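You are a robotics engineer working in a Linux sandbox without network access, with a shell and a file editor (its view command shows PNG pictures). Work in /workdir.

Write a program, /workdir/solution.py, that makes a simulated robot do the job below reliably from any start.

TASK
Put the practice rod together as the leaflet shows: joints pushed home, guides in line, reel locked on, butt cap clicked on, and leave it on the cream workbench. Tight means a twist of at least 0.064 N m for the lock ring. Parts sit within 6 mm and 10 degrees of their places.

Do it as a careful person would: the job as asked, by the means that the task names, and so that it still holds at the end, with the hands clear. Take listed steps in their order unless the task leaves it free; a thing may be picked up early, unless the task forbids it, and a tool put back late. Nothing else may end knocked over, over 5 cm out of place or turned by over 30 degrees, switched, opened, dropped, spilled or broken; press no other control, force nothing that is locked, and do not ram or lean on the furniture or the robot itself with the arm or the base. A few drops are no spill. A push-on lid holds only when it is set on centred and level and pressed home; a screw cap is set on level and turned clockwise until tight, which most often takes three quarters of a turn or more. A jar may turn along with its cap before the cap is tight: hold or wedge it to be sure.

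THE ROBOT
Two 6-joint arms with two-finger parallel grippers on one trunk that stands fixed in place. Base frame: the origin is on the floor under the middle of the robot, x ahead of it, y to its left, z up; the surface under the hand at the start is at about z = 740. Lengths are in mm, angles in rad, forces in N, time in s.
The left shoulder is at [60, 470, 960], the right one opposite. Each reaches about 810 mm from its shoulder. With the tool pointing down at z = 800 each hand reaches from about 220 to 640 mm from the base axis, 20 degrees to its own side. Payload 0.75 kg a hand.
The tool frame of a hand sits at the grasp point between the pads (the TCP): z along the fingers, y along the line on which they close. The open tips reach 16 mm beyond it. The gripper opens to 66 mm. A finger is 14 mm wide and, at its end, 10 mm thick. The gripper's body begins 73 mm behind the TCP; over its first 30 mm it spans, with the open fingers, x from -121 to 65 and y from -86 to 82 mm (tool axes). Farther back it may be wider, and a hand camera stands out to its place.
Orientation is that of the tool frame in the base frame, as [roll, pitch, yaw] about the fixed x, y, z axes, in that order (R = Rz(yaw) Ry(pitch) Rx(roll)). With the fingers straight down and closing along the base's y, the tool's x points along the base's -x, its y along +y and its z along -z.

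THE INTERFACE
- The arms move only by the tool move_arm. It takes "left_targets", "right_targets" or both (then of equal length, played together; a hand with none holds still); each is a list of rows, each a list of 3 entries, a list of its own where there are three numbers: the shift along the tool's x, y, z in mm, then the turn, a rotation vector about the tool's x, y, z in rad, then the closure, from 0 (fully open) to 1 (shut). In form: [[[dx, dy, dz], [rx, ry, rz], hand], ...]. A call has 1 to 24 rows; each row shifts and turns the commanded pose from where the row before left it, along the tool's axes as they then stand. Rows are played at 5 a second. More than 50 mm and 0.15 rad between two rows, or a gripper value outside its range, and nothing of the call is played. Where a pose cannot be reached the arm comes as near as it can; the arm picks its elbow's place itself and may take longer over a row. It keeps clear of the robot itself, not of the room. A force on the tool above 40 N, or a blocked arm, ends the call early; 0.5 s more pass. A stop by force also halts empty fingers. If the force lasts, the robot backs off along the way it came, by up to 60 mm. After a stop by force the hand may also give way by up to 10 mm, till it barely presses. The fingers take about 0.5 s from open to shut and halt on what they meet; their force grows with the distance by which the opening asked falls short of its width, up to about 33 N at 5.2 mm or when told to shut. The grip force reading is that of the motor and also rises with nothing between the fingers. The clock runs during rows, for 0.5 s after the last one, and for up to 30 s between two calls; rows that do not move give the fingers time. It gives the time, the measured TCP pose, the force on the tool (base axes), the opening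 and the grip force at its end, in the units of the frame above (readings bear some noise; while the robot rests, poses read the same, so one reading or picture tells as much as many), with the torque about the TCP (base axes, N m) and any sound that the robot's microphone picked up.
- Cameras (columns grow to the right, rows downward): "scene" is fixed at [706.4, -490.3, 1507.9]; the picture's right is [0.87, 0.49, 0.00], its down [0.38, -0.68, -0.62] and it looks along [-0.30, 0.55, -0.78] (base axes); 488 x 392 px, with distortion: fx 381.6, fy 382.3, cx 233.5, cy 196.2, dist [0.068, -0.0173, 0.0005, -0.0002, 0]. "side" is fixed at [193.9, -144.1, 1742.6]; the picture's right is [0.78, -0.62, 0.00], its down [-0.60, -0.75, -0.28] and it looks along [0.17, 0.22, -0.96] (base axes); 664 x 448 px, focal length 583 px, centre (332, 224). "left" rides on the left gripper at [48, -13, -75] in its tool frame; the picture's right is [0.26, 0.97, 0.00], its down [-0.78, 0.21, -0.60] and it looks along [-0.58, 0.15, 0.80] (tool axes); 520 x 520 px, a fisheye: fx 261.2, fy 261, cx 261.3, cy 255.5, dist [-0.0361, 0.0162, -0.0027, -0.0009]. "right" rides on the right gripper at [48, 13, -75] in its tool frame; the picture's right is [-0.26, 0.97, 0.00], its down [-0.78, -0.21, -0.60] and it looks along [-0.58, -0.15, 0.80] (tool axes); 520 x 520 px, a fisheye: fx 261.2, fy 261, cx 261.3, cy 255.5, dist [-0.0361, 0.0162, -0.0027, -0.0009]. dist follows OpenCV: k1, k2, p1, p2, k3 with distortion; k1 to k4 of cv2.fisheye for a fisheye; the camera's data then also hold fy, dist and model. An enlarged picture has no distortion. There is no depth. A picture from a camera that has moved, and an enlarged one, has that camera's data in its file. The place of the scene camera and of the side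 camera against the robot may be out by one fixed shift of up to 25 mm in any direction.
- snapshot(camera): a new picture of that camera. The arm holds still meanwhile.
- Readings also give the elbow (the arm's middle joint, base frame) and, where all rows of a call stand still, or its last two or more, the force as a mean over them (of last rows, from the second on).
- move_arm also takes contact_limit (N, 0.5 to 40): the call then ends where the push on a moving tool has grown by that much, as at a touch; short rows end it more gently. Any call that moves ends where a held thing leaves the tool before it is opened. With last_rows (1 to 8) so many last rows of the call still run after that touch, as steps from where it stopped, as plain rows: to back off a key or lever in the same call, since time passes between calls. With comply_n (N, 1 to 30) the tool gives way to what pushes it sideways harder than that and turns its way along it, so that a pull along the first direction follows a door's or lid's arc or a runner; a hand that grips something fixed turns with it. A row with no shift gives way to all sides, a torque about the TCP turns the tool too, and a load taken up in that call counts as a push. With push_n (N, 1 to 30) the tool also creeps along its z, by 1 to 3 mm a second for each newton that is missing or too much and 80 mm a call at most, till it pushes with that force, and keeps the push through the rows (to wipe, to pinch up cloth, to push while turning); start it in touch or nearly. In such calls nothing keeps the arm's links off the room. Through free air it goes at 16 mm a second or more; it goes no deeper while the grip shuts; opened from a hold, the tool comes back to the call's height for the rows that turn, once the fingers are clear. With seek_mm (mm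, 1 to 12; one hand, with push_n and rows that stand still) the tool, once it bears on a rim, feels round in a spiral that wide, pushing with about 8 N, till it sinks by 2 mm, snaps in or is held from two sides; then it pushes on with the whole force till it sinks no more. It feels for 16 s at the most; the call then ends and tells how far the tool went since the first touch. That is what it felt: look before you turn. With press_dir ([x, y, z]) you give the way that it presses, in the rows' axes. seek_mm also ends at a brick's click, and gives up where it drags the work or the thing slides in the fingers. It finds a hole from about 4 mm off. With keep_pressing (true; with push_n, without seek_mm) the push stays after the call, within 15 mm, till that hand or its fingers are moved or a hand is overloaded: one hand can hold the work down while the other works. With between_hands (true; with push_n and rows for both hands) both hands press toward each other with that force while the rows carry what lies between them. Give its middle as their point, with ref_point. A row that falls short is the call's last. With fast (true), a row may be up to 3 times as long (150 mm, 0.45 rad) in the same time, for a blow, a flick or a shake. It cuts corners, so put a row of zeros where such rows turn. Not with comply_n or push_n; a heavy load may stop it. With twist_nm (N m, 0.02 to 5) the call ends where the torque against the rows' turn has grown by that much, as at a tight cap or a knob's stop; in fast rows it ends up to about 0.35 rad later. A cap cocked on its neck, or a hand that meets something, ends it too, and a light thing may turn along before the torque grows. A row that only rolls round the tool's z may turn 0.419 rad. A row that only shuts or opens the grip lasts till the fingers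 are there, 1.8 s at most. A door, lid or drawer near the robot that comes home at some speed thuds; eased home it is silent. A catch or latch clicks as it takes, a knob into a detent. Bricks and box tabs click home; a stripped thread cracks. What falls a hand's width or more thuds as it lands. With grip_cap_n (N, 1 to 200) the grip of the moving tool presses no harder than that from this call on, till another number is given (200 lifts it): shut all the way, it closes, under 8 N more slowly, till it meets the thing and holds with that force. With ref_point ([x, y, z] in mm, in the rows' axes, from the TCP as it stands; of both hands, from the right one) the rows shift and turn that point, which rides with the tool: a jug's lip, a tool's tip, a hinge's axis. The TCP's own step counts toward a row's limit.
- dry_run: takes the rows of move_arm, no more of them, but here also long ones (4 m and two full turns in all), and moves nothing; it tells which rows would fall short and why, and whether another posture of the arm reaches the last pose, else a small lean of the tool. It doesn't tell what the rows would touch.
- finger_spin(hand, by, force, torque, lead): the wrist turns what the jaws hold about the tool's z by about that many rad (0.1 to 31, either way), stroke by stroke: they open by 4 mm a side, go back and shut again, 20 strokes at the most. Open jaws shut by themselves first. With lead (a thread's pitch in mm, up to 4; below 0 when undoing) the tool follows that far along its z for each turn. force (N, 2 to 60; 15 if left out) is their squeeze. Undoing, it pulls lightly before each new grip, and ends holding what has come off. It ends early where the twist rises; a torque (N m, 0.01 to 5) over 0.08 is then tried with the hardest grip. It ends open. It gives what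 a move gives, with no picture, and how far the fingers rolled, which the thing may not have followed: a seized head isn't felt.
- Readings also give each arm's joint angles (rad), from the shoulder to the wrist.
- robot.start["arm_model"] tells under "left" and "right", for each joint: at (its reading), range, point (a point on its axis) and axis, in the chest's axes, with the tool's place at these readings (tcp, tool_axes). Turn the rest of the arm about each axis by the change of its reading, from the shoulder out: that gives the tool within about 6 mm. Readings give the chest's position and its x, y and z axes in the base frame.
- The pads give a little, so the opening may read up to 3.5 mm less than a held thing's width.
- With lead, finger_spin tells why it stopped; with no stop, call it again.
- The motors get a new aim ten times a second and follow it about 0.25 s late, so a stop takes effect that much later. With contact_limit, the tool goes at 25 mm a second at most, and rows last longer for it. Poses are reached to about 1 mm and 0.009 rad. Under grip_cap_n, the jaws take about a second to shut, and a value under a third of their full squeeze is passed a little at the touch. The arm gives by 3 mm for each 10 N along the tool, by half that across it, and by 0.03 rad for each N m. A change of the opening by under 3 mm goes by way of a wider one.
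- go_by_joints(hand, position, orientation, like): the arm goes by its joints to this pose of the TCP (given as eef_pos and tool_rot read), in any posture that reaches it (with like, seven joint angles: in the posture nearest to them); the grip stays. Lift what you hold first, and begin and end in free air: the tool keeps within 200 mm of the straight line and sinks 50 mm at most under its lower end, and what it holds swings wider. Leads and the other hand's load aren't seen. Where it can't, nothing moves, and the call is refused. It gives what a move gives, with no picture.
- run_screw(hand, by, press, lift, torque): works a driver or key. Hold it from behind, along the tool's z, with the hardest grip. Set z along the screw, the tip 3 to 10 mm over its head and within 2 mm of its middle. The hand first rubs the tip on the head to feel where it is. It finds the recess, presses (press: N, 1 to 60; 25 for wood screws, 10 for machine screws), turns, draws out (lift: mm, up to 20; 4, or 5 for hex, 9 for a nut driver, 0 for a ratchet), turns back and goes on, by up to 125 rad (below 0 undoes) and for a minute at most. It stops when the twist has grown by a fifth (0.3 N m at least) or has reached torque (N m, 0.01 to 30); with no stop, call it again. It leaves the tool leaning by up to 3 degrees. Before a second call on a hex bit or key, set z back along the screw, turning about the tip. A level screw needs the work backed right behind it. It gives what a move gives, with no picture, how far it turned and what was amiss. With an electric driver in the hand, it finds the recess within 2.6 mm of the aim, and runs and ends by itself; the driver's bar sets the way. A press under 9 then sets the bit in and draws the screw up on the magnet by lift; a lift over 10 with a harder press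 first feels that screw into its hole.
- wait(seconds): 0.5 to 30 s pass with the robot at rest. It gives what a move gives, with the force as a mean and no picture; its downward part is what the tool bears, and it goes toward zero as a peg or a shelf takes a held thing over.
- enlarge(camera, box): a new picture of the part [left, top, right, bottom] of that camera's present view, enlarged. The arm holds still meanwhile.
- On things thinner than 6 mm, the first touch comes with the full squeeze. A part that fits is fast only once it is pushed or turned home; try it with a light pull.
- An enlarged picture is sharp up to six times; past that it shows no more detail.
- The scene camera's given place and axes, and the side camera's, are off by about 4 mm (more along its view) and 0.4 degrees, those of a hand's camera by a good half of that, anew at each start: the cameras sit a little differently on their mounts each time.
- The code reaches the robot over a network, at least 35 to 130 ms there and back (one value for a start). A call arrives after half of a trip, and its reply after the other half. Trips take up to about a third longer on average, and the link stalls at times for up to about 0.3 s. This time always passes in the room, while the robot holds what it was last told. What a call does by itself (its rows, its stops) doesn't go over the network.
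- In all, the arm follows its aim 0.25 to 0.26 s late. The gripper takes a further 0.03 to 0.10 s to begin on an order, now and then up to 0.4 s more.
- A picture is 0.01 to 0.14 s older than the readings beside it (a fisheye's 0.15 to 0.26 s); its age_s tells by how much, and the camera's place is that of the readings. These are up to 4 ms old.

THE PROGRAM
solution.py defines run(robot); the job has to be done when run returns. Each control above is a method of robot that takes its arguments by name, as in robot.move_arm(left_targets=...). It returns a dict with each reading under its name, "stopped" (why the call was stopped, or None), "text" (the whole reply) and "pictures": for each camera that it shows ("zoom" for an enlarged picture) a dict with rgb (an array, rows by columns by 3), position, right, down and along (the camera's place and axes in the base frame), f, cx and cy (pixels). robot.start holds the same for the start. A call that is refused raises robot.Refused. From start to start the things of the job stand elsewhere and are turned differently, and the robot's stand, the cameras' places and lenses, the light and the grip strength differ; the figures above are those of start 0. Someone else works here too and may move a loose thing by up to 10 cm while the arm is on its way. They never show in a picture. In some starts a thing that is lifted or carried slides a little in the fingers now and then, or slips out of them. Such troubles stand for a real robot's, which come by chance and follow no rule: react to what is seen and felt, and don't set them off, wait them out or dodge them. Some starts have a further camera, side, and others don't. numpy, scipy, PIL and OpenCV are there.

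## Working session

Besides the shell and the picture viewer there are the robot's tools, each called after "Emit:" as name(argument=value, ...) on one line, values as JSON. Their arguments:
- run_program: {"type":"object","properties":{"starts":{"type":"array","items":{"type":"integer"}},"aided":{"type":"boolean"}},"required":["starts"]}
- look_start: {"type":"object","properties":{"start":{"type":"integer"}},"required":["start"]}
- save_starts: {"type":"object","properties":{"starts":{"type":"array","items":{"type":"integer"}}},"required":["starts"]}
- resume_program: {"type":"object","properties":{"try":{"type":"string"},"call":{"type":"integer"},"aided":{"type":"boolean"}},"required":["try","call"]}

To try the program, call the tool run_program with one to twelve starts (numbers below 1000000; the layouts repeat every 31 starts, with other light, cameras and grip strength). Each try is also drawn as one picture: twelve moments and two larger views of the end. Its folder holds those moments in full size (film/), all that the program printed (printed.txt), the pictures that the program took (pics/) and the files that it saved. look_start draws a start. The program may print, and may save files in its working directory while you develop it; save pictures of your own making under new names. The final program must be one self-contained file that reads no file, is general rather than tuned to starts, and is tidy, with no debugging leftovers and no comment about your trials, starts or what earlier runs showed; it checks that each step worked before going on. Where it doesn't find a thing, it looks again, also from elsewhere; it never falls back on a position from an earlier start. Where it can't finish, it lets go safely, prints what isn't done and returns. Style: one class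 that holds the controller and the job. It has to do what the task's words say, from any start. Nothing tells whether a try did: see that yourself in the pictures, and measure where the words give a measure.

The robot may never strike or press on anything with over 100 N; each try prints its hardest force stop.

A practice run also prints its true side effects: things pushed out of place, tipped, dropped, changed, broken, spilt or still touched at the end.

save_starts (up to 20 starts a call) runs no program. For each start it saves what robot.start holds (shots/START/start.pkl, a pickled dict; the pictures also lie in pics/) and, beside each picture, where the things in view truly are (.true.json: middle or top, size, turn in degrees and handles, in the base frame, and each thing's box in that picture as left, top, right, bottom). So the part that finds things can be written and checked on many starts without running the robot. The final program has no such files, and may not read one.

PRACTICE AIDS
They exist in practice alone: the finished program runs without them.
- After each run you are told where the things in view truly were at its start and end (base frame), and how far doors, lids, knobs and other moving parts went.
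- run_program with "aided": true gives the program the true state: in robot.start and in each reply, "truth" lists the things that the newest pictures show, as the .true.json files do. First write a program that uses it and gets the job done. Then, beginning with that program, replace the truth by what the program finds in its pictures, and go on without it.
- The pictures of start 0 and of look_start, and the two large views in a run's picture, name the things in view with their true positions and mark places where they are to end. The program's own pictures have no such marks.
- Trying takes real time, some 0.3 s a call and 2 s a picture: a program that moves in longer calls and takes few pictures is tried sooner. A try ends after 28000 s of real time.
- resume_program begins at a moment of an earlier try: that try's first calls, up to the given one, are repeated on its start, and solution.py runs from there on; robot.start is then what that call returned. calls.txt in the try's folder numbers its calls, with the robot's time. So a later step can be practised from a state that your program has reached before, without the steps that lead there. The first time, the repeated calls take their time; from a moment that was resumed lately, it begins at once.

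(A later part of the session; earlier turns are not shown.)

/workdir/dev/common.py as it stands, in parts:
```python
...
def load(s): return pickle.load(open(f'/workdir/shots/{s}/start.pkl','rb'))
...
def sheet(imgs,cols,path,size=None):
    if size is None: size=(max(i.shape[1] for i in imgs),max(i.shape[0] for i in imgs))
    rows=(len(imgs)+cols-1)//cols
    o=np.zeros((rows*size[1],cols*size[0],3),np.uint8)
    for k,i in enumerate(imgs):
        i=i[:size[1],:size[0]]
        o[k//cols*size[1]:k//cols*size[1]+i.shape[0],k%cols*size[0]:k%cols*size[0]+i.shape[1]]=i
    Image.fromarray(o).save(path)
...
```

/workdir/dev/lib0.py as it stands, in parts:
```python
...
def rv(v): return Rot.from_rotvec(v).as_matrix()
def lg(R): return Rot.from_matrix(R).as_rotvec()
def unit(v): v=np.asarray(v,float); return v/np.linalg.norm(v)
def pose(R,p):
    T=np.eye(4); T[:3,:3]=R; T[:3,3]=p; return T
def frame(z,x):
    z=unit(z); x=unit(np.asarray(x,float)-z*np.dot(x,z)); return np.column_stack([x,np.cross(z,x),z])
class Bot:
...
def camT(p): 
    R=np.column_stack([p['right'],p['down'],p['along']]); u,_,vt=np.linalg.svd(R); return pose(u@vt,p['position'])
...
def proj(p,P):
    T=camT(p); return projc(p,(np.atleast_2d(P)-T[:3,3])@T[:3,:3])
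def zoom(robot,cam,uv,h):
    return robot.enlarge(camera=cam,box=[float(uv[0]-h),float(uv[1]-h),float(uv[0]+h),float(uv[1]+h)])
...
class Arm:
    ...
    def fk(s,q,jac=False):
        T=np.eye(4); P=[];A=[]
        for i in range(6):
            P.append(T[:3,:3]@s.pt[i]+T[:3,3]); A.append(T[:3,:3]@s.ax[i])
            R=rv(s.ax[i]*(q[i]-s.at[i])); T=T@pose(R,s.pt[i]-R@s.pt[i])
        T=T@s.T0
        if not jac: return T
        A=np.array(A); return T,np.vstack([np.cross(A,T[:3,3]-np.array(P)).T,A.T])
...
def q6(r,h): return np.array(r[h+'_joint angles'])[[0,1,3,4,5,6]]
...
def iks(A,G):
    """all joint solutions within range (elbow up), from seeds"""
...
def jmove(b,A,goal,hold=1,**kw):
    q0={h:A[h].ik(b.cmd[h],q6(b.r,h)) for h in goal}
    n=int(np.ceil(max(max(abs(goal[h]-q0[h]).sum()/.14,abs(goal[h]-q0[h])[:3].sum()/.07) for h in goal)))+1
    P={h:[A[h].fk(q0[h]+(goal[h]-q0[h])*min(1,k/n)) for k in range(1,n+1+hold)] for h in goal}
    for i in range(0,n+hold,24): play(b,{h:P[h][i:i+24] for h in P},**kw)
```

```bash
cd /workdir
cat > dev/e5.py <<'E'
import pickle
def run(robot):
    b=Bot(robot); log=[]
    A={h:Arm(robot.start['arm_model'][h]) for h in b.cmd}
    for h in A: b.cmd[h]=A[h].fk(A[h].at)
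    T={t['name']:t for t in robot.start['truth']}; Z=np.array([0,0,1.])
    def go(h,G):
        s=iks(A[h],G)
        if not s: return False
        jmove(b,A,{h:min(s,key=lambda q:abs(q-q6(b.r,h)).sum())},hold=2); return True
    def shot(h,tag,pts,half):
        p=robot.snapshot(camera=h)['pictures'][h]; ps=[p]
        for P in pts:
            try: ps.append(zoom(robot,h,np.clip(proj(p,P)[0],half,520-half),half)['pictures']['zoom'])
            except Exception as e: print(e)
        log.append((tag,h,q6(b.r,h),b.r[h+'_width'],ps))
    home={h:pose(frame(-Z,[-1,0,0]),[330,y,980]) for h,y in(('left',430),('right',-430))}
    for h in A: go(h,home[h])
    for h in A: shot(h,'home',[b.cmd[h][:3,3]+[0,y,-16] for y in(-36,36)],44)
    a=np.radians(T['section rest']['yaw']); u=np.array([np.cos(a),np.sin(a),0]); c=np.array(T['section rest']['centre'])+[0,0,10.]
    for sg in(1,-1):
        for t in(0,.3,.5):
            R=frame(-Z,sg*u); d=unit((c-[60,470,0])*[1,1,0]); R=rv(np.cross(d,Z)*t)@R
            if go('left',pose(R,c+sg*u*10-R[:,2]*55)): shot('left','rest',[c+sg*u*70],70); break
    go('left',pose(b.cmd['left'][:3,:3],b.cmd['left'][:3,3]+[0,0,80]));go('left',home['left'])
    for n in('small fly reel','lock ring','butt cap','cork-gripped butt section'):
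        c=np.array(T[n]['centre']); h=min(A,key=lambda h:np.linalg.norm(c-A[h].pt[1])); d=unit((c-A[h].pt[1])*[1,1,0])
        for t in(0,.3,.5,.7):
            R=rv(np.cross(d,Z)*t)@frame(-Z,-d if n[0]!='c' else [0,-1,0]); G=pose(R,c-R[:,2]*70)
            if iks(A[h],G):
                go(h,pose(R,G[:3,3]+[0,0,50]-30*d)); go(h,G); shot(h,n,[c] if n[0]!='c' else [c+[0,-30,0],c+[0,-90,0]],60 if n[0] in'sc' else 44); go(h,pose(R,G[:3,3]+[0,0,50]-30*d)); go(h,home[h]); break
    pickle.dump((robot.start['arm_model'],T,log),open('log.pkl','wb'))
E
cat dev/lib0.py dev/e5.py > solution.py
```

```text
(no output)
```

Emit:
run_program(starts=[3,6,10,14,17,20], aided=true)

```text
start 3: the program ran to its end; ended at 128 s after 53 calls; force stops 0; side effects: none; picture: runs/010_start3/film.png
truly, at the start (base frame, mm): cream workbench top [575.0, 30.0, 740.0], turned -90.0 degrees; red-banded rod section middle [509.0, 208.0, 764.0], turned -78.0 degrees; yellow-banded rod section middle [449.0, 196.0, 764.0], turned 97.0 degrees; green-banded rod section middle [575.0, 216.0, 765.0], turned -81.0 degrees; blue-banded rod section middle [479.0, 201.0, 758.0], turned 9.0 degrees; white-banded rod section middle [554.0, 213.0, 766.0], turned 100.0 degrees; cork-gripped butt section middle [576.0, -197.0, 766.0], turned -85.0 degrees; small fly reel middle [407.0, 23.0, 758.0], turned 171.0 degrees; lock ring middle [469.0, -116.0, 748.0], turned -176.0 degrees; butt cap middle [473.0, -227.0, 750.0], turned -73.0 degrees; blue small fly reel spool middle [402.0, 19.0, 775.0], turned to 0.0 degrees (shut 0.0, open 360.0); section rest middle [512.0, 206.0, 754.0], turned -81.0 degrees; grip rest middle [575.0, -187.0, 752.0], turned -86.0 degrees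; leaflet middle [755.0, 12.0, 873.0], turned -83.0 degrees
truly, at the end (base frame, mm): cream workbench top [575.0, 30.0, 740.0], turned -90.0 degrees; red-banded rod section middle [509.0, 208.0, 764.0], turned -78.0 degrees; yellow-banded rod section middle [449.0, 196.0, 764.0], turned 97.0 degrees; green-banded rod section middle [575.0, 216.0, 765.0], turned -81.0 degrees; blue-banded rod section middle [479.0, 201.0, 758.0], turned 9.0 degrees; white-banded rod section middle [554.0, 213.0, 766.0], turned 100.0 degrees; cork-gripped butt section middle [576.0, -197.0, 766.0], turned -85.0 degrees; small fly reel middle [407.0, 23.0, 758.0], turned 171.0 degrees; lock ring middle [469.0, -116.0, 748.0], turned -176.0 degrees; butt cap middle [473.0, -227.0, 750.0], turned -73.0 degrees; section rest middle [512.0, 206.0, 754.0], turned -81.0 degrees; grip rest middle [575.0, -187.0, 752.0], turned -86.0 degrees
truly, parts that move: blue small fly reel spool turns from 0 (shut) to 360 (open) degrees: 0 at the start, 0 to 0 on the way, 0 at the end; blue small fly reel drag knob turns from 0 (shut) to 300 (open) degrees: 0 at the start, 0 to 0 on the way, 0 at the end

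start 6: the program ran to its end; ended at 122 s after 51 calls; force stops 0; side effects: none; picture: runs/010_start6/film.png
truly, at the start (base frame, mm): cream workbench top [575.0, 30.0, 740.0], turned -90.0 degrees; red-banded rod section middle [515.0, 300.0, 764.0], turned -59.0 degrees; yellow-banded rod section middle [462.0, 269.0, 764.0], turned 117.0 degrees; green-banded rod section middle [575.0, 329.0, 765.0], turned -62.0 degrees; blue-banded rod section middle [489.0, 283.0, 758.0], turned 28.0 degrees; white-banded rod section middle [555.0, 319.0, 766.0], turned 119.0 degrees; cork-gripped butt section middle [631.0, -178.0, 766.0], turned -81.0 degrees; small fly reel middle [499.0, 80.0, 758.0], turned 118.0 degrees; lock ring middle [345.0, -57.0, 748.0], turned -178.0 degrees; butt cap middle [485.0, -271.0, 750.0], turned -134.0 degrees; blue small fly reel spool middle [492.0, 82.0, 775.0], turned to 0.0 degrees (shut 0.0, open 360.0); section rest middle [519.0, 299.0, 754.0], turned -62.0 degrees; grip rest middle [629.0, -167.0, 752.0], turned -81.0 degrees
truly, at the end (base frame, mm): cream workbench top [575.0, 30.0, 740.0], turned -90.0 degrees; red-banded rod section middle [515.0, 300.0, 764.0], turned -59.0 degrees; yellow-banded rod section middle [462.0, 269.0, 764.0], turned 117.0 degrees; green-banded rod section middle [575.0, 329.0, 765.0], turned -62.0 degrees; blue-banded rod section middle [489.0, 283.0, 758.0], turned 28.0 degrees; white-banded rod section middle [555.0, 319.0, 766.0], turned 119.0 degrees; cork-gripped butt section middle [631.0, -178.0, 766.0], turned -81.0 degrees; small fly reel middle [499.0, 80.0, 758.0], turned 118.0 degrees; lock ring middle [345.0, -57.0, 748.0], turned -178.0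 degrees; butt cap middle [485.0, -271.0, 750.0], turned -134.0 degrees; section rest middle [519.0, 299.0, 754.0], turned -62.0 degrees; blue small fly reel spool middle [492.0, 82.0, 775.0], turned to 0.0 degrees (shut 0.0, open 360.0)
truly, parts that move: blue small fly reel spool turns from 0 (shut) to 360 (open) degrees: 0 at the start, 0 to 0 on the way, 0 at the end; blue small fly reel drag knob turns from 0 (shut) to 300 (open) degrees: 0 at the start, 0 to 0 on the way, 0 at the end

start 10: the program ran to its end; ended at 110 s after 51 calls; force stops 0; side effects: none; picture: runs/010_start10/film.png
truly, at the start (base frame, mm): cream workbench top [525.0, -20.0, 740.0], turned -90.0 degrees; red-banded rod section middle [448.0, 268.0, 764.0], turned -109.0 degrees; yellow-banded rod section middle [390.0, 289.0, 764.0], turned 67.0 degrees; green-banded rod section middle [509.0, 242.0, 765.0], turned -112.0 degrees; blue-banded rod section middle [418.0, 278.0, 758.0], turned -22.0 degrees; white-banded rod section middle [489.0, 250.0, 766.0], turned 70.0 degrees; cork-gripped butt section middle [498.0, -258.0, 766.0], turned -91.0 degrees; small fly reel middle [317.0, 57.0, 758.0], turned 143.0 degrees; lock ring middle [404.0, 100.0, 748.0], turned 85.0 degrees; butt cap middle [285.0, -316.0, 750.0], turned -80.0 degrees; blue small fly reel spool middle [310.0, 55.0, 775.0], turned to 0.0 degrees (shut 0.0, open 360.0); section rest middle [450.0, 265.0, 754.0], turned -112.0 degrees; grip rest middle [499.0, -248.0, 752.0], turned -91.0 degrees; leaflet middle [720.0, 88.0, 873.0], turned -95.0 degrees
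truly, at the end (base frame, mm): cream workbench top [525.0, -20.0, 740.0], turned -90.0 degrees; red-banded rod section middle [448.0, 268.0, 764.0], turned -109.0 degrees; yellow-banded rod section middle [390.0, 289.0, 764.0], turned 67.0 degrees; green-banded rod section middle [509.0, 242.0, 765.0], turned -112.0 degrees; blue-banded rod section middle [418.0, 278.0, 758.0], turned -22.0 degrees; white-banded rod section middle [489.0, 250.0, 766.0], turned 70.0 degrees; cork-gripped butt section middle [498.0, -258.0, 766.0], turned -91.0 degrees; small fly reel middle [317.0, 57.0, 758.0], turned 143.0 degrees; lock ring middle [404.0, 100.0, 748.0], turned 85.0 degrees; butt cap middle [285.0, -316.0, 750.0], turned -80.0 degrees; section rest middle [450.0, 265.0, 754.0], turned -112.0 degrees; grip rest middle [499.0, -248.0, 752.0], turned -91.0 degrees; blue small fly reel spool middle [310.0, 55.0, 775.0], turned to 0.0 degrees (shut 0.0, open 360.0); blue small fly reel drag knob middle [311.0, 57.0, 743.0], turned to 0.0 degrees (shut 0.0, open 300.0)
truly, parts that move: blue small fly reel spool turns from 0 (shut) to 360 (open) degrees: 0 at the start, 0 to 0 on the way, 0 at the end; blue small fly reel drag knob turns from 0 (shut) to 300 (open) degrees: 0 at the start, 0 to 0 on the way, 0 at the end

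start 14: the program ran to its end; ended at 122 s after 54 calls; force stops 0; side effects: none; picture: runs/010_start14/film.png
truly, at the start (base frame, mm): cream workbench top [525.0, 80.0, 740.0], turned -90.0 degrees; red-banded rod section middle [466.0, 284.0, 764.0], turned -97.0 degrees; yellow-banded rod section middle [405.0, 293.0, 764.0], turned 78.0 degrees; green-banded rod section middle [531.0, 270.0, 765.0], turned -101.0 degrees; blue-banded rod section middle [435.0, 288.0, 758.0], turned -10.0 degrees; white-banded rod section middle [510.0, 274.0, 766.0], turned 81.0 degrees; cork-gripped butt section middle [557.0, -110.0, 766.0], turned -87.0 degrees; small fly reel middle [463.0, 84.0, 758.0], turned 145.0 degrees; lock ring middle [307.0, 133.0, 748.0], turned 52.0 degrees; butt cap middle [439.0, -95.0, 750.0], turned -146.0 degrees; blue small fly reel spool middle [456.0, 82.0, 775.0], turned to 0.0 degrees (shut 0.0, open 360.0); section rest middle [469.0, 282.0, 754.0], turned -100.0 degrees; grip rest middle [557.0, -100.0, 752.0], turned -87.0 degrees; leaflet middle [725.0, 39.0, 873.0], turned -87.0 degrees
truly, at the end (base frame, mm): cream workbench top [525.0, 80.0, 740.0], turned -90.0 degrees; red-banded rod section middle [466.0, 284.0, 764.0], turned -97.0 degrees; yellow-banded rod section middle [405.0, 293.0, 764.0], turned 78.0 degrees; green-banded rod section middle [531.0, 270.0, 765.0], turned -101.0 degrees; blue-banded rod section middle [435.0, 288.0, 758.0], turned -10.0 degrees; white-banded rod section middle [510.0, 274.0, 766.0], turned 81.0 degrees; cork-gripped butt section middle [557.0, -110.0, 766.0], turned -87.0 degrees; small fly reel middle [463.0, 84.0, 758.0], turned 145.0 degrees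; lock ring middle [307.0, 133.0, 748.0], turned 52.0 degrees; butt cap middle [439.0, -95.0, 750.0], turned -146.0 degrees; section rest middle [469.0, 282.0, 754.0], turned -100.0 degrees; blue small fly reel spool middle [456.0, 82.0, 775.0], turned to 0.0 degrees (shut 0.0, open 360.0)
truly, parts that move: blue small fly reel spool turns from 0 (shut) to 360 (open) degrees: 0 at the start, 0 to 0 on the way, 0 at the end; blue small fly reel drag knob turns from 0 (shut) to 300 (open) degrees: 0 at the start, 0 to 0 on the way, 0 at the end

start 17: the program ran to its end; ended at 124 s after 53 calls; force stops 0; side effects: none; picture: runs/010_start17/film.png
truly, at the start (base frame, mm): cream workbench top [525.0, 130.0, 740.0], turned -90.0 degrees; red-banded rod section middle [384.0, 355.0, 764.0], turned -57.0 degrees; yellow-banded rod section middle [332.0, 322.0, 764.0], turned 119.0 degrees; green-banded rod section middle [442.0, 387.0, 765.0], turned -60.0 degrees; blue-banded rod section middle [358.0, 338.0, 758.0], turned 31.0 degrees; white-banded rod section middle [423.0, 376.0, 766.0], turned 122.0 degrees; cork-gripped butt section middle [550.0, -18.0, 766.0], turned -86.0 degrees; small fly reel middle [364.0, 158.0, 758.0], turned 137.0 degrees; lock ring middle [583.0, 202.0, 748.0], turned 84.0 degrees; butt cap middle [402.0, -39.0, 750.0], turned 54.0 degrees; blue small fly reel spool middle [357.0, 157.0, 775.0], turned to 0.0 degrees (shut 0.0, open 360.0); section rest middle [387.0, 355.0, 754.0], turned -59.0 degrees; grip rest middle [549.0, -7.0, 752.0], turned -86.0 degrees
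truly, at the end (base frame, mm): cream workbench top [525.0, 130.0, 740.0], turned -90.0 degrees; red-banded rod section middle [384.0, 355.0, 764.0], turned -57.0 degrees; yellow-banded rod section middle [332.0, 322.0, 764.0], turned 119.0 degrees; green-banded rod section middle [442.0, 387.0, 765.0], turned -60.0 degrees; blue-banded rod section middle [358.0, 338.0, 758.0], turned 31.0 degrees; white-banded rod section middle [423.0, 376.0, 766.0], turned 122.0 degrees; cork-gripped butt section middle [550.0, -18.0, 766.0], turned -86.0 degrees; small fly reel middle [364.0, 158.0, 758.0], turned 137.0 degrees; lock ring middle [583.0, 202.0, 748.0], turned 84.0 degrees; butt cap middle [402.0, -39.0, 750.0], turned 54.0 degrees; section rest middle [387.0, 355.0, 754.0], turned -59.0 degrees; blue small fly reel spool middle [357.0, 157.0, 775.0], turned to 0.0 degrees (shut 0.0, open 360.0)
truly, parts that move: blue small fly reel spool turns from 0 (shut) to 360 (open) degrees: 0 at the start, 0 to 0 on the way, 0 at the end; blue small fly reel drag knob turns from 0 (shut) to 300 (open) degrees: 0 at the start, 0 to 0 on the way, 0 at the end

start 20: the program ran to its end; ended at 140 s after 54 calls; force stops 0; side effects: none; picture: runs/010_start20/film.png
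truly, at the start (base frame, mm): cream workbench top [675.0, 30.0, 740.0], turned -90.0 degrees; red-banded rod section middle [582.0, 314.0, 764.0], turned -118.0 degrees; yellow-banded rod section middle [528.0, 344.0, 764.0], turned 58.0 degrees; green-banded rod section middle [638.0, 279.0, 765.0], turned -121.0 degrees; blue-banded rod section middle [554.0, 328.0, 758.0], turned -31.0 degrees; white-banded rod section middle [619.0, 290.0, 766.0], turned 61.0 degrees; cork-gripped butt section middle [687.0, -159.0, 766.0], turned -91.0 degrees; small fly reel middle [520.0, 67.0, 758.0], turned 168.0 degrees; lock ring middle [562.0, -9.0, 748.0], turned 2.0 degrees; butt cap middle [599.0, -255.0, 750.0], turned -63.0 degrees; blue small fly reel spool middle [514.0, 62.0, 775.0], turned to 0.0 degrees (shut 0.0, open 360.0); section rest middle [583.0, 311.0, 754.0], turned -121.0 degrees; grip rest middle [688.0, -148.0, 752.0], turned -91.0 degrees
truly, at the end (base frame, mm): cream workbench top [675.0, 30.0, 740.0], turned -90.0 degrees; red-banded rod section middle [582.0, 314.0, 764.0], turned -118.0 degrees; yellow-banded rod section middle [528.0, 344.0, 764.0], turned 58.0 degrees; green-banded rod section middle [638.0, 279.0, 765.0], turned -121.0 degrees; blue-banded rod section middle [554.0, 328.0, 758.0], turned -31.0 degrees; white-banded rod section middle [619.0, 290.0, 766.0], turned 61.0 degrees; cork-gripped butt section middle [687.0, -159.0, 766.0], turned -91.0 degrees; small fly reel middle [520.0, 67.0, 758.0], turned 168.0 degrees; lock ring middle [562.0, -9.0, 748.0], turned 2.0 degrees; butt cap middle [599.0, -255.0, 750.0], turned -63.0 degrees; section rest middle [583.0, 311.0, 754.0], turned -121.0 degrees
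truly, parts that move: blue small fly reel spool turns from 0 (shut) to 360 (open) degrees: 0 at the start, 0 to 0 on the way, 0 at the end; blue small fly reel drag knob turns from 0 (shut) to 300 (open) degrees: 0 at the start, 0 to 0 on the way, 0 at the end
```

```bash
cd /workdir/dev; python3 - <<'E'
from common import *
ims=[]
for f in sorted(glob.glob('../runs/010*/log.pkl')):
    m,T,log=pickle.load(open(f,'rb'))
    row=[p['rgb'] for l in log[2:] for p in l[4]]
    row=[row[i] for i in (0,1,2,5,7,9,11) if i<len(row)]; row+=[row[0]*0]*(7-len(row))
    ims+=[cv2.resize(i,(280,280),interpolation=cv2.INTER_AREA) for i in row]
sheet(ims,7,'../v/s1.png')
E
```

```text
(no output)
```

View /workdir/v/s1.png

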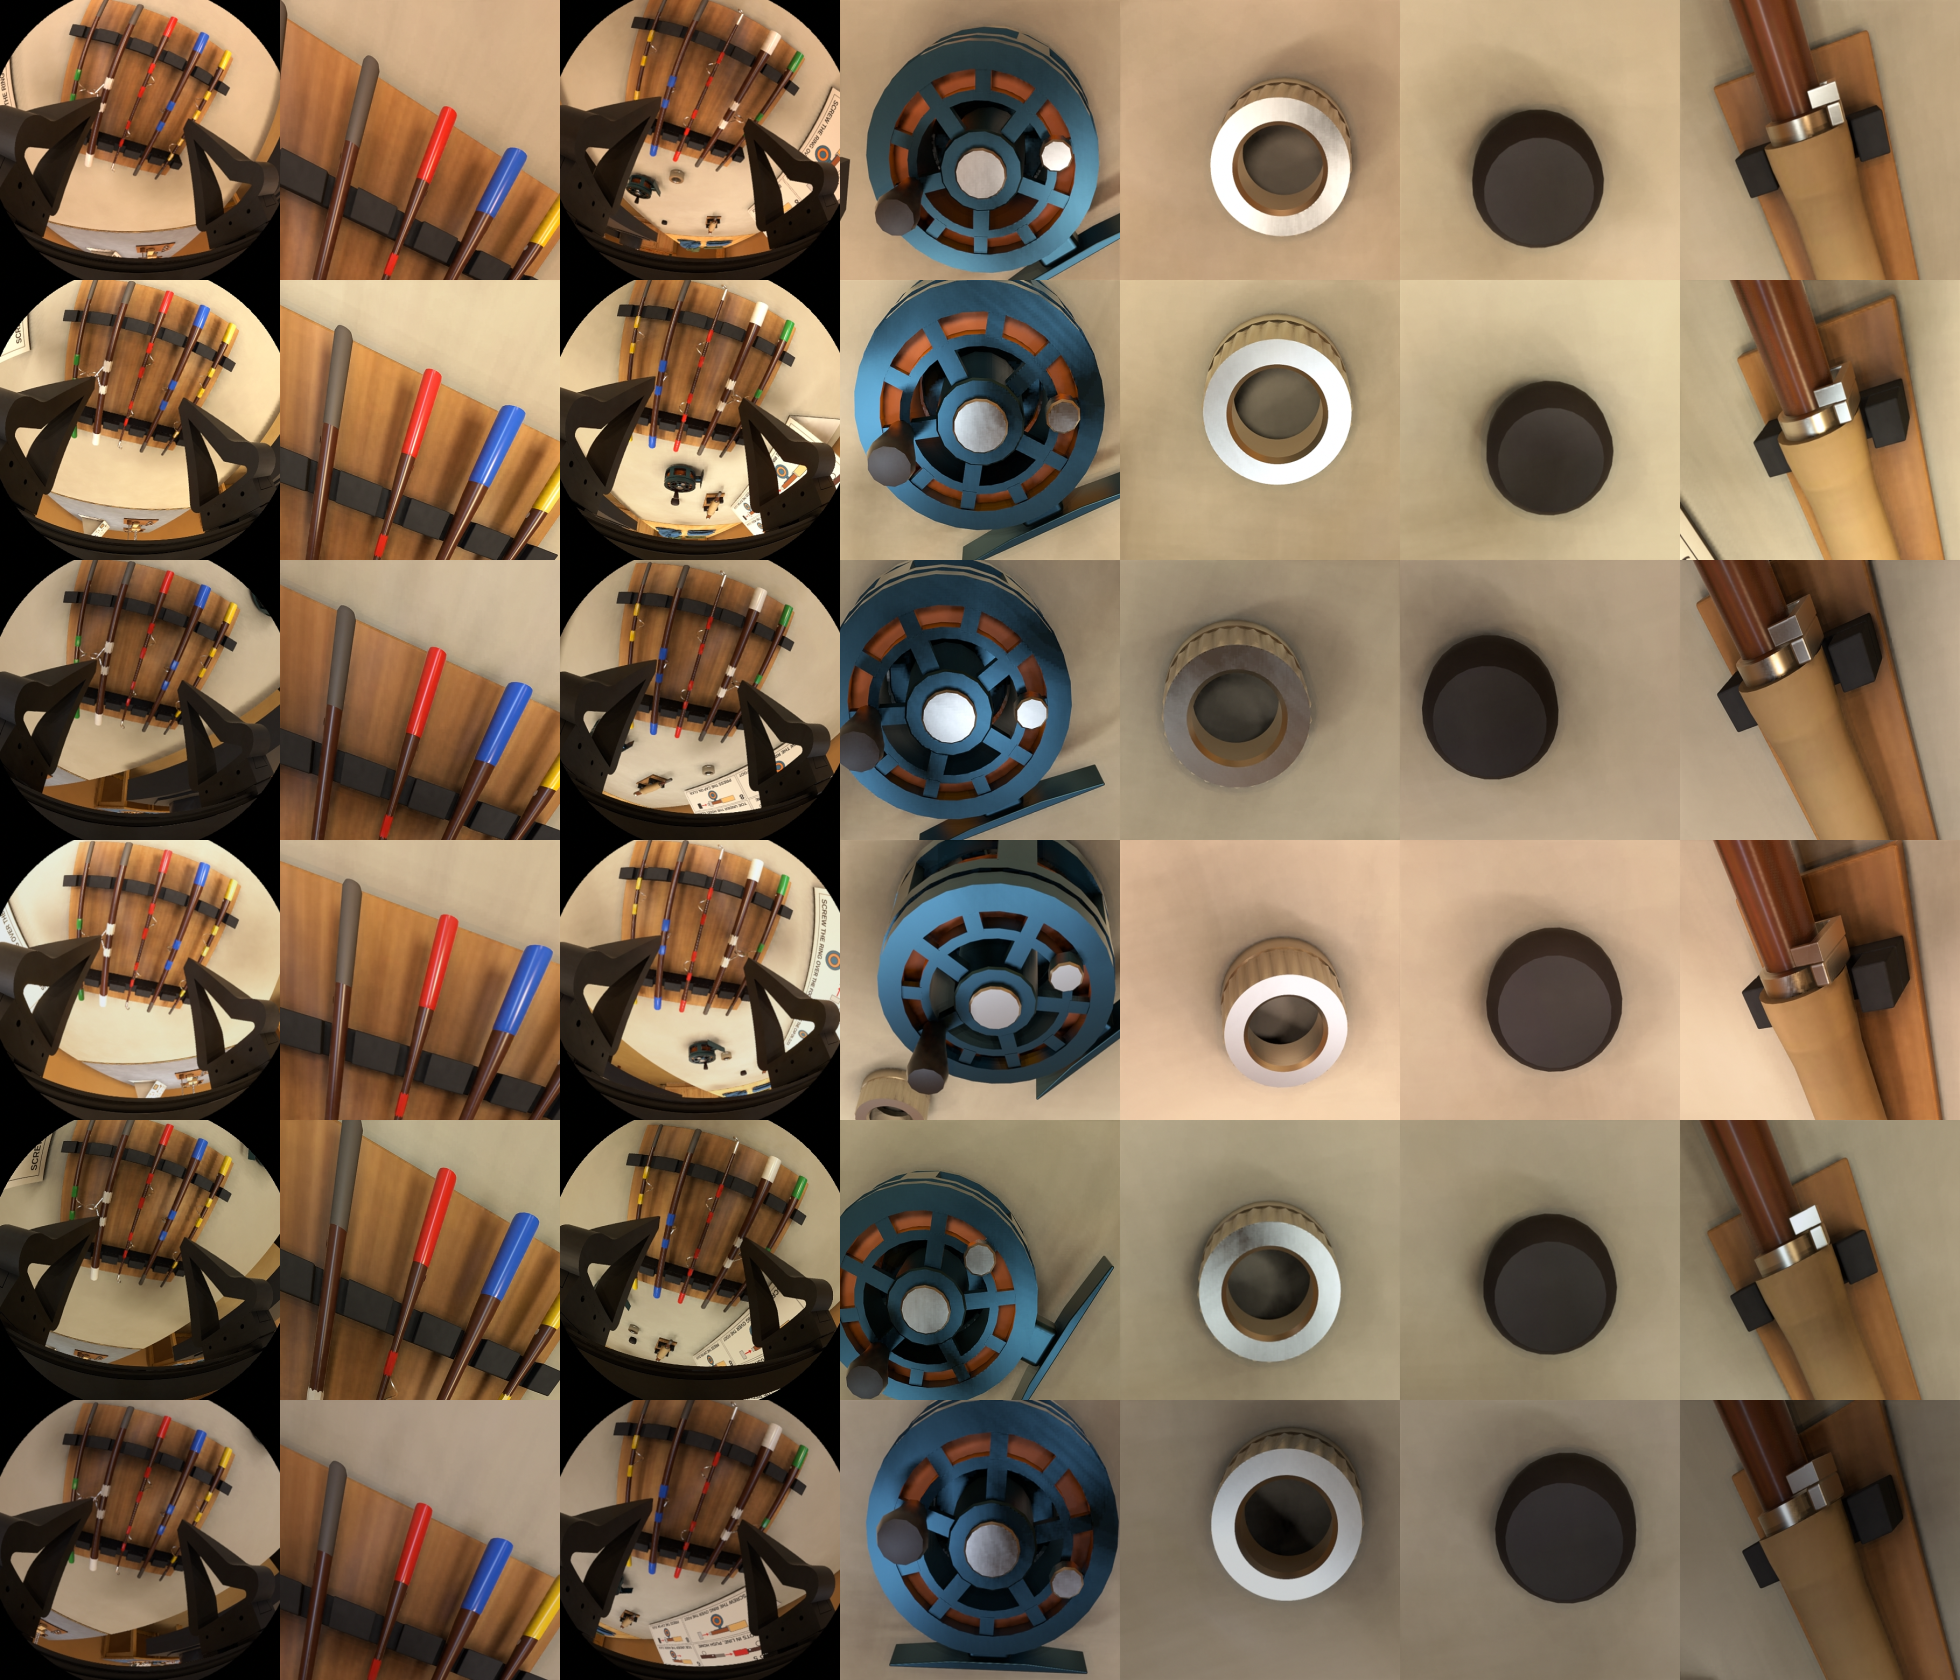

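```bash
cd /workdir/dev
python3 - <<'E'
from common import *
np.set_printoptions(precision=4)
for h in('left','right'):
    M=[]
    for s in range(31):
        d=load(s); T=pose(Rot.from_euler('xyz',d[h+'_tool_rot']).as_matrix(),d[h+'_eef_pos']); C=np.linalg.inv(T)@camT(d['pictures'][h]); p=d['pictures'][h]
        M.append(np.r_[C[:3,3],lg(C[:3,:3]),p['f'],p['cx'],p['cy'],p['dist'][0]])
    print(h,np.mean(M,0),np.std(M,0))
ims=[]
for f in sorted(glob.glob('../runs/010*/log.pkl'))[:1]:
    m,T,log=pickle.load(open(f,'rb'))
    for l in log[:2]:
        for p in l[4]: ims.append((255*(p['rgb']/255.)**.55).astype(np.uint8))
sheet(ims,3,'../v/s1.png')
E
```

```text
left [ 47.6128 -12.6858 -74.0161  -0.5441  -0.4184   1.2642 261.2    261.3    255.5     -0.0361] [1.0247 0.7013 0.8122 0.0013 0.0015 0.0014 0.     0.     0.     0.    ]
right [ 47.8372  12.2824 -76.5781  -0.4489  -0.582    1.7593 261.2    261.3    255.5     -0.0361] [1.0292 0.8923 0.912  0.0018 0.0016 0.0017 0.     0.     0.     0.    ]
```

View /workdir/v/s1.png

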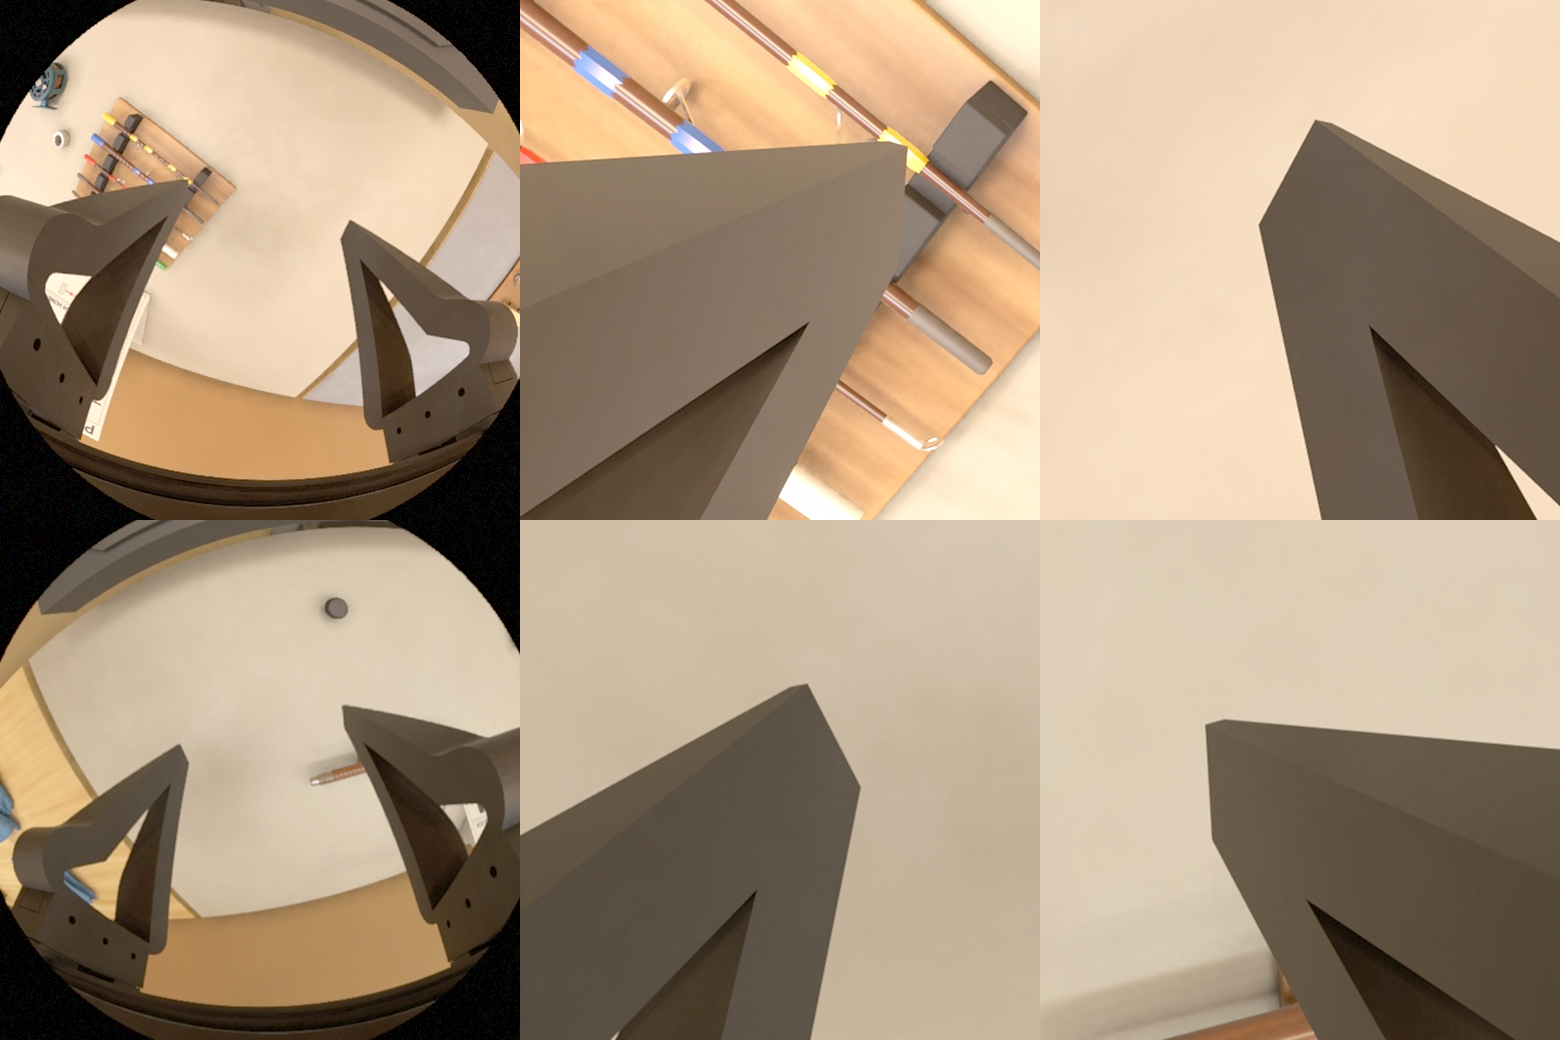

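```bash
cd /workdir/dev; cat >> common.py <<'E'
CAM={'left':pose(rv([-0.5441,-0.4184,1.2642]),[47.6,-12.7,-74.0]),'right':pose(rv([-0.4489,-0.582,1.7593]),[47.8,12.3,-76.6])}
def rays(p,uv):
    uv=np.atleast_2d(uv).astype(float); x=(uv-[p['cx'],p['cy']])/[p['f'],p.get('fy',p['f'])]
    if p.get('model')=='fisheye':
        d=np.linalg.norm(x,axis=1); t=d.copy(); k=p['dist']
        for i in range(8): t=d/(1+k[0]*t**2+k[1]*t**4+k[2]*t**6+k[3]*t**8)
        return np.column_stack([x/d[:,None]*np.sin(t)[:,None],np.cos(t)])
    return np.column_stack([x,np.ones(len(x))])
E
python3 - <<'E'
from common import *
np.set_printoptions(precision=1)
for f in sorted(glob.glob('../runs/010*/log.pkl')):
    m,T,log=pickle.load(open(f,'rb'))
    for l in log[:2]:
        h=l[1]; out=[]
        for p in l[4][1:]:
            g=p['rgb'].max(2); mk=cv2.morphologyEx((g<75).astype(np.uint8),cv2.MORPH_OPEN,np.ones((3,3)))
            c=max(cv2.findContours(mk,0,1)[0],key=cv2.contourArea); a=cv2.approxPolyDP(c,1.5,True)[:,0]
            r=rays(p,a)@CAM[h][:3,:3].T; sg=np.sign(r[:,1].mean()); P=CAM[h][:3,3]+r*((sg*33-CAM[h][1,3])/r[:,1])[:,None]
            k=(a.min(1)>3)&(a.max(1)<516)
            out.append((int(sg),[tuple(x) for x in P[k][:,[0,2]].round(1).tolist()][:4]))
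        if h=='right' or 'start10' in f or 'start17' in f: print(h,out)
m,T,log=pickle.load(open('../runs/010_start3/log.pkl','rb'))
p=log[1][4][0]
for name,uv in dict(tipa=(180,225),tipb=(188,243),basefar=(160,428),basenear=(52,340),knee=(65,318),sh=(14,335),far2=(152,470),rtipa=(343,186),rtipb=(344,207),rfar=(428,403),rnear=(497,250)).items():
    r=rays(p,uv)[0]@CAM['right'][:3,:3].T; sg=-1 if name[0]!='r' else 1
    print(name,[CAM['right'][:3,3]+r*((sg*y-12.3)/r[1]) for y in(33,50)])
E
```

```text
left [(-1, [(2.2, 0.9), (11.9, -30.1), (12.3, -30.2), (12.0, -29.7)]), (1, [(10.9, 12.8), (1.7, 12.8), (1.4, 12.4), (10.2, -21.7)])]
right [(-1, [(6.8, 14.0), (8.1, 11.5), (7.4, -24.9), (7.3, -24.8)]), (1, [(7.1, 13.2), (-3.0, 13.6), (-4.5, -2.4), (-7.0, -1.8)])]
right [(-1, [(4.6, 19.4), (6.0, 16.4), (17.7, -20.3), (18.0, -20.6)]), (1, [(9.4, 8.1), (8.4, 9.1), (8.2, 8.4), (7.6, 9.3)])]
left [(-1, [(26.9, -31.3), (26.1, -30.9), (26.1, -31.4), (26.0, -31.5)]), (1, [(4.3, 21.3), (-5.6, 21.3), (6.2, 17.4), (5.8, 18.6)])]
right [(-1, [(25.1, -1.9), (13.6, -1.7), (-1.0, -1.7), (-1.1, -1.3)]), (1, [(6.6, 15.4), (-4.4, 15.8), (9.1, 10.0)])]
right [(-1, [(10.4, 13.8), (11.5, 11.3), (10.1, -23.4), (9.9, -23.4)]), (1, [(11.5, 11.2), (10.4, 11.7), (1.3, 11.9), (13.8, 5.6)])]
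right [(-1, [(11.7, 11.8), (12.8, 9.3), (11.2, -23.7), (11.0, -24.1)]), (1, [(9.1, 18.0), (-1.7, 18.5), (14.2, 4.3), (11.3, 12.8)])]
right [(-1, [(9.9, 13.7), (11.1, 10.9), (19.0, -15.3), (20.6, -15.3)]), (1, [(13.3, 5.7), (3.7, 6.1), (15.4, 1.0)])]
tipa [array([  6.8, -33. ,  13.3]), array([ -8.6, -50. ,  47.1])]
tipb [array([ -2.1, -33. ,  12.8]), array([-20.8, -50. ,  46.3])]
basefar [array([-14.2, -33. , -60.2]), array([-37.5, -50. , -54. ])]
basenear [array([ 26. , -33. , -58.5]), array([ 17.8, -50. , -51.8])]
knee [array([ 25.8, -33. , -52.8]), array([ 17.5, -50. , -43.8])]
sh [array([ 33.1, -33. , -63.5]), array([ 27.6, -50. , -58.6])]
far2 [array([-13.7, -33. , -73.4]), array([-36.8, -50. , -72.2])]
rtipa [array([ 7.8, 33. , 11.3]), array([-25. ,  50. ,  83.4])]
rtipb [array([-2.5, 33. , 13.9]), array([-43.7,  50. ,  88.2])]
rfar [array([ -6. ,  33. , -63.9]), array([-50.2,  50. , -53.5])]
rnear [array([ 31.5,  33. , -61.6]), array([ 18.1,  50. , -49.2])]
```

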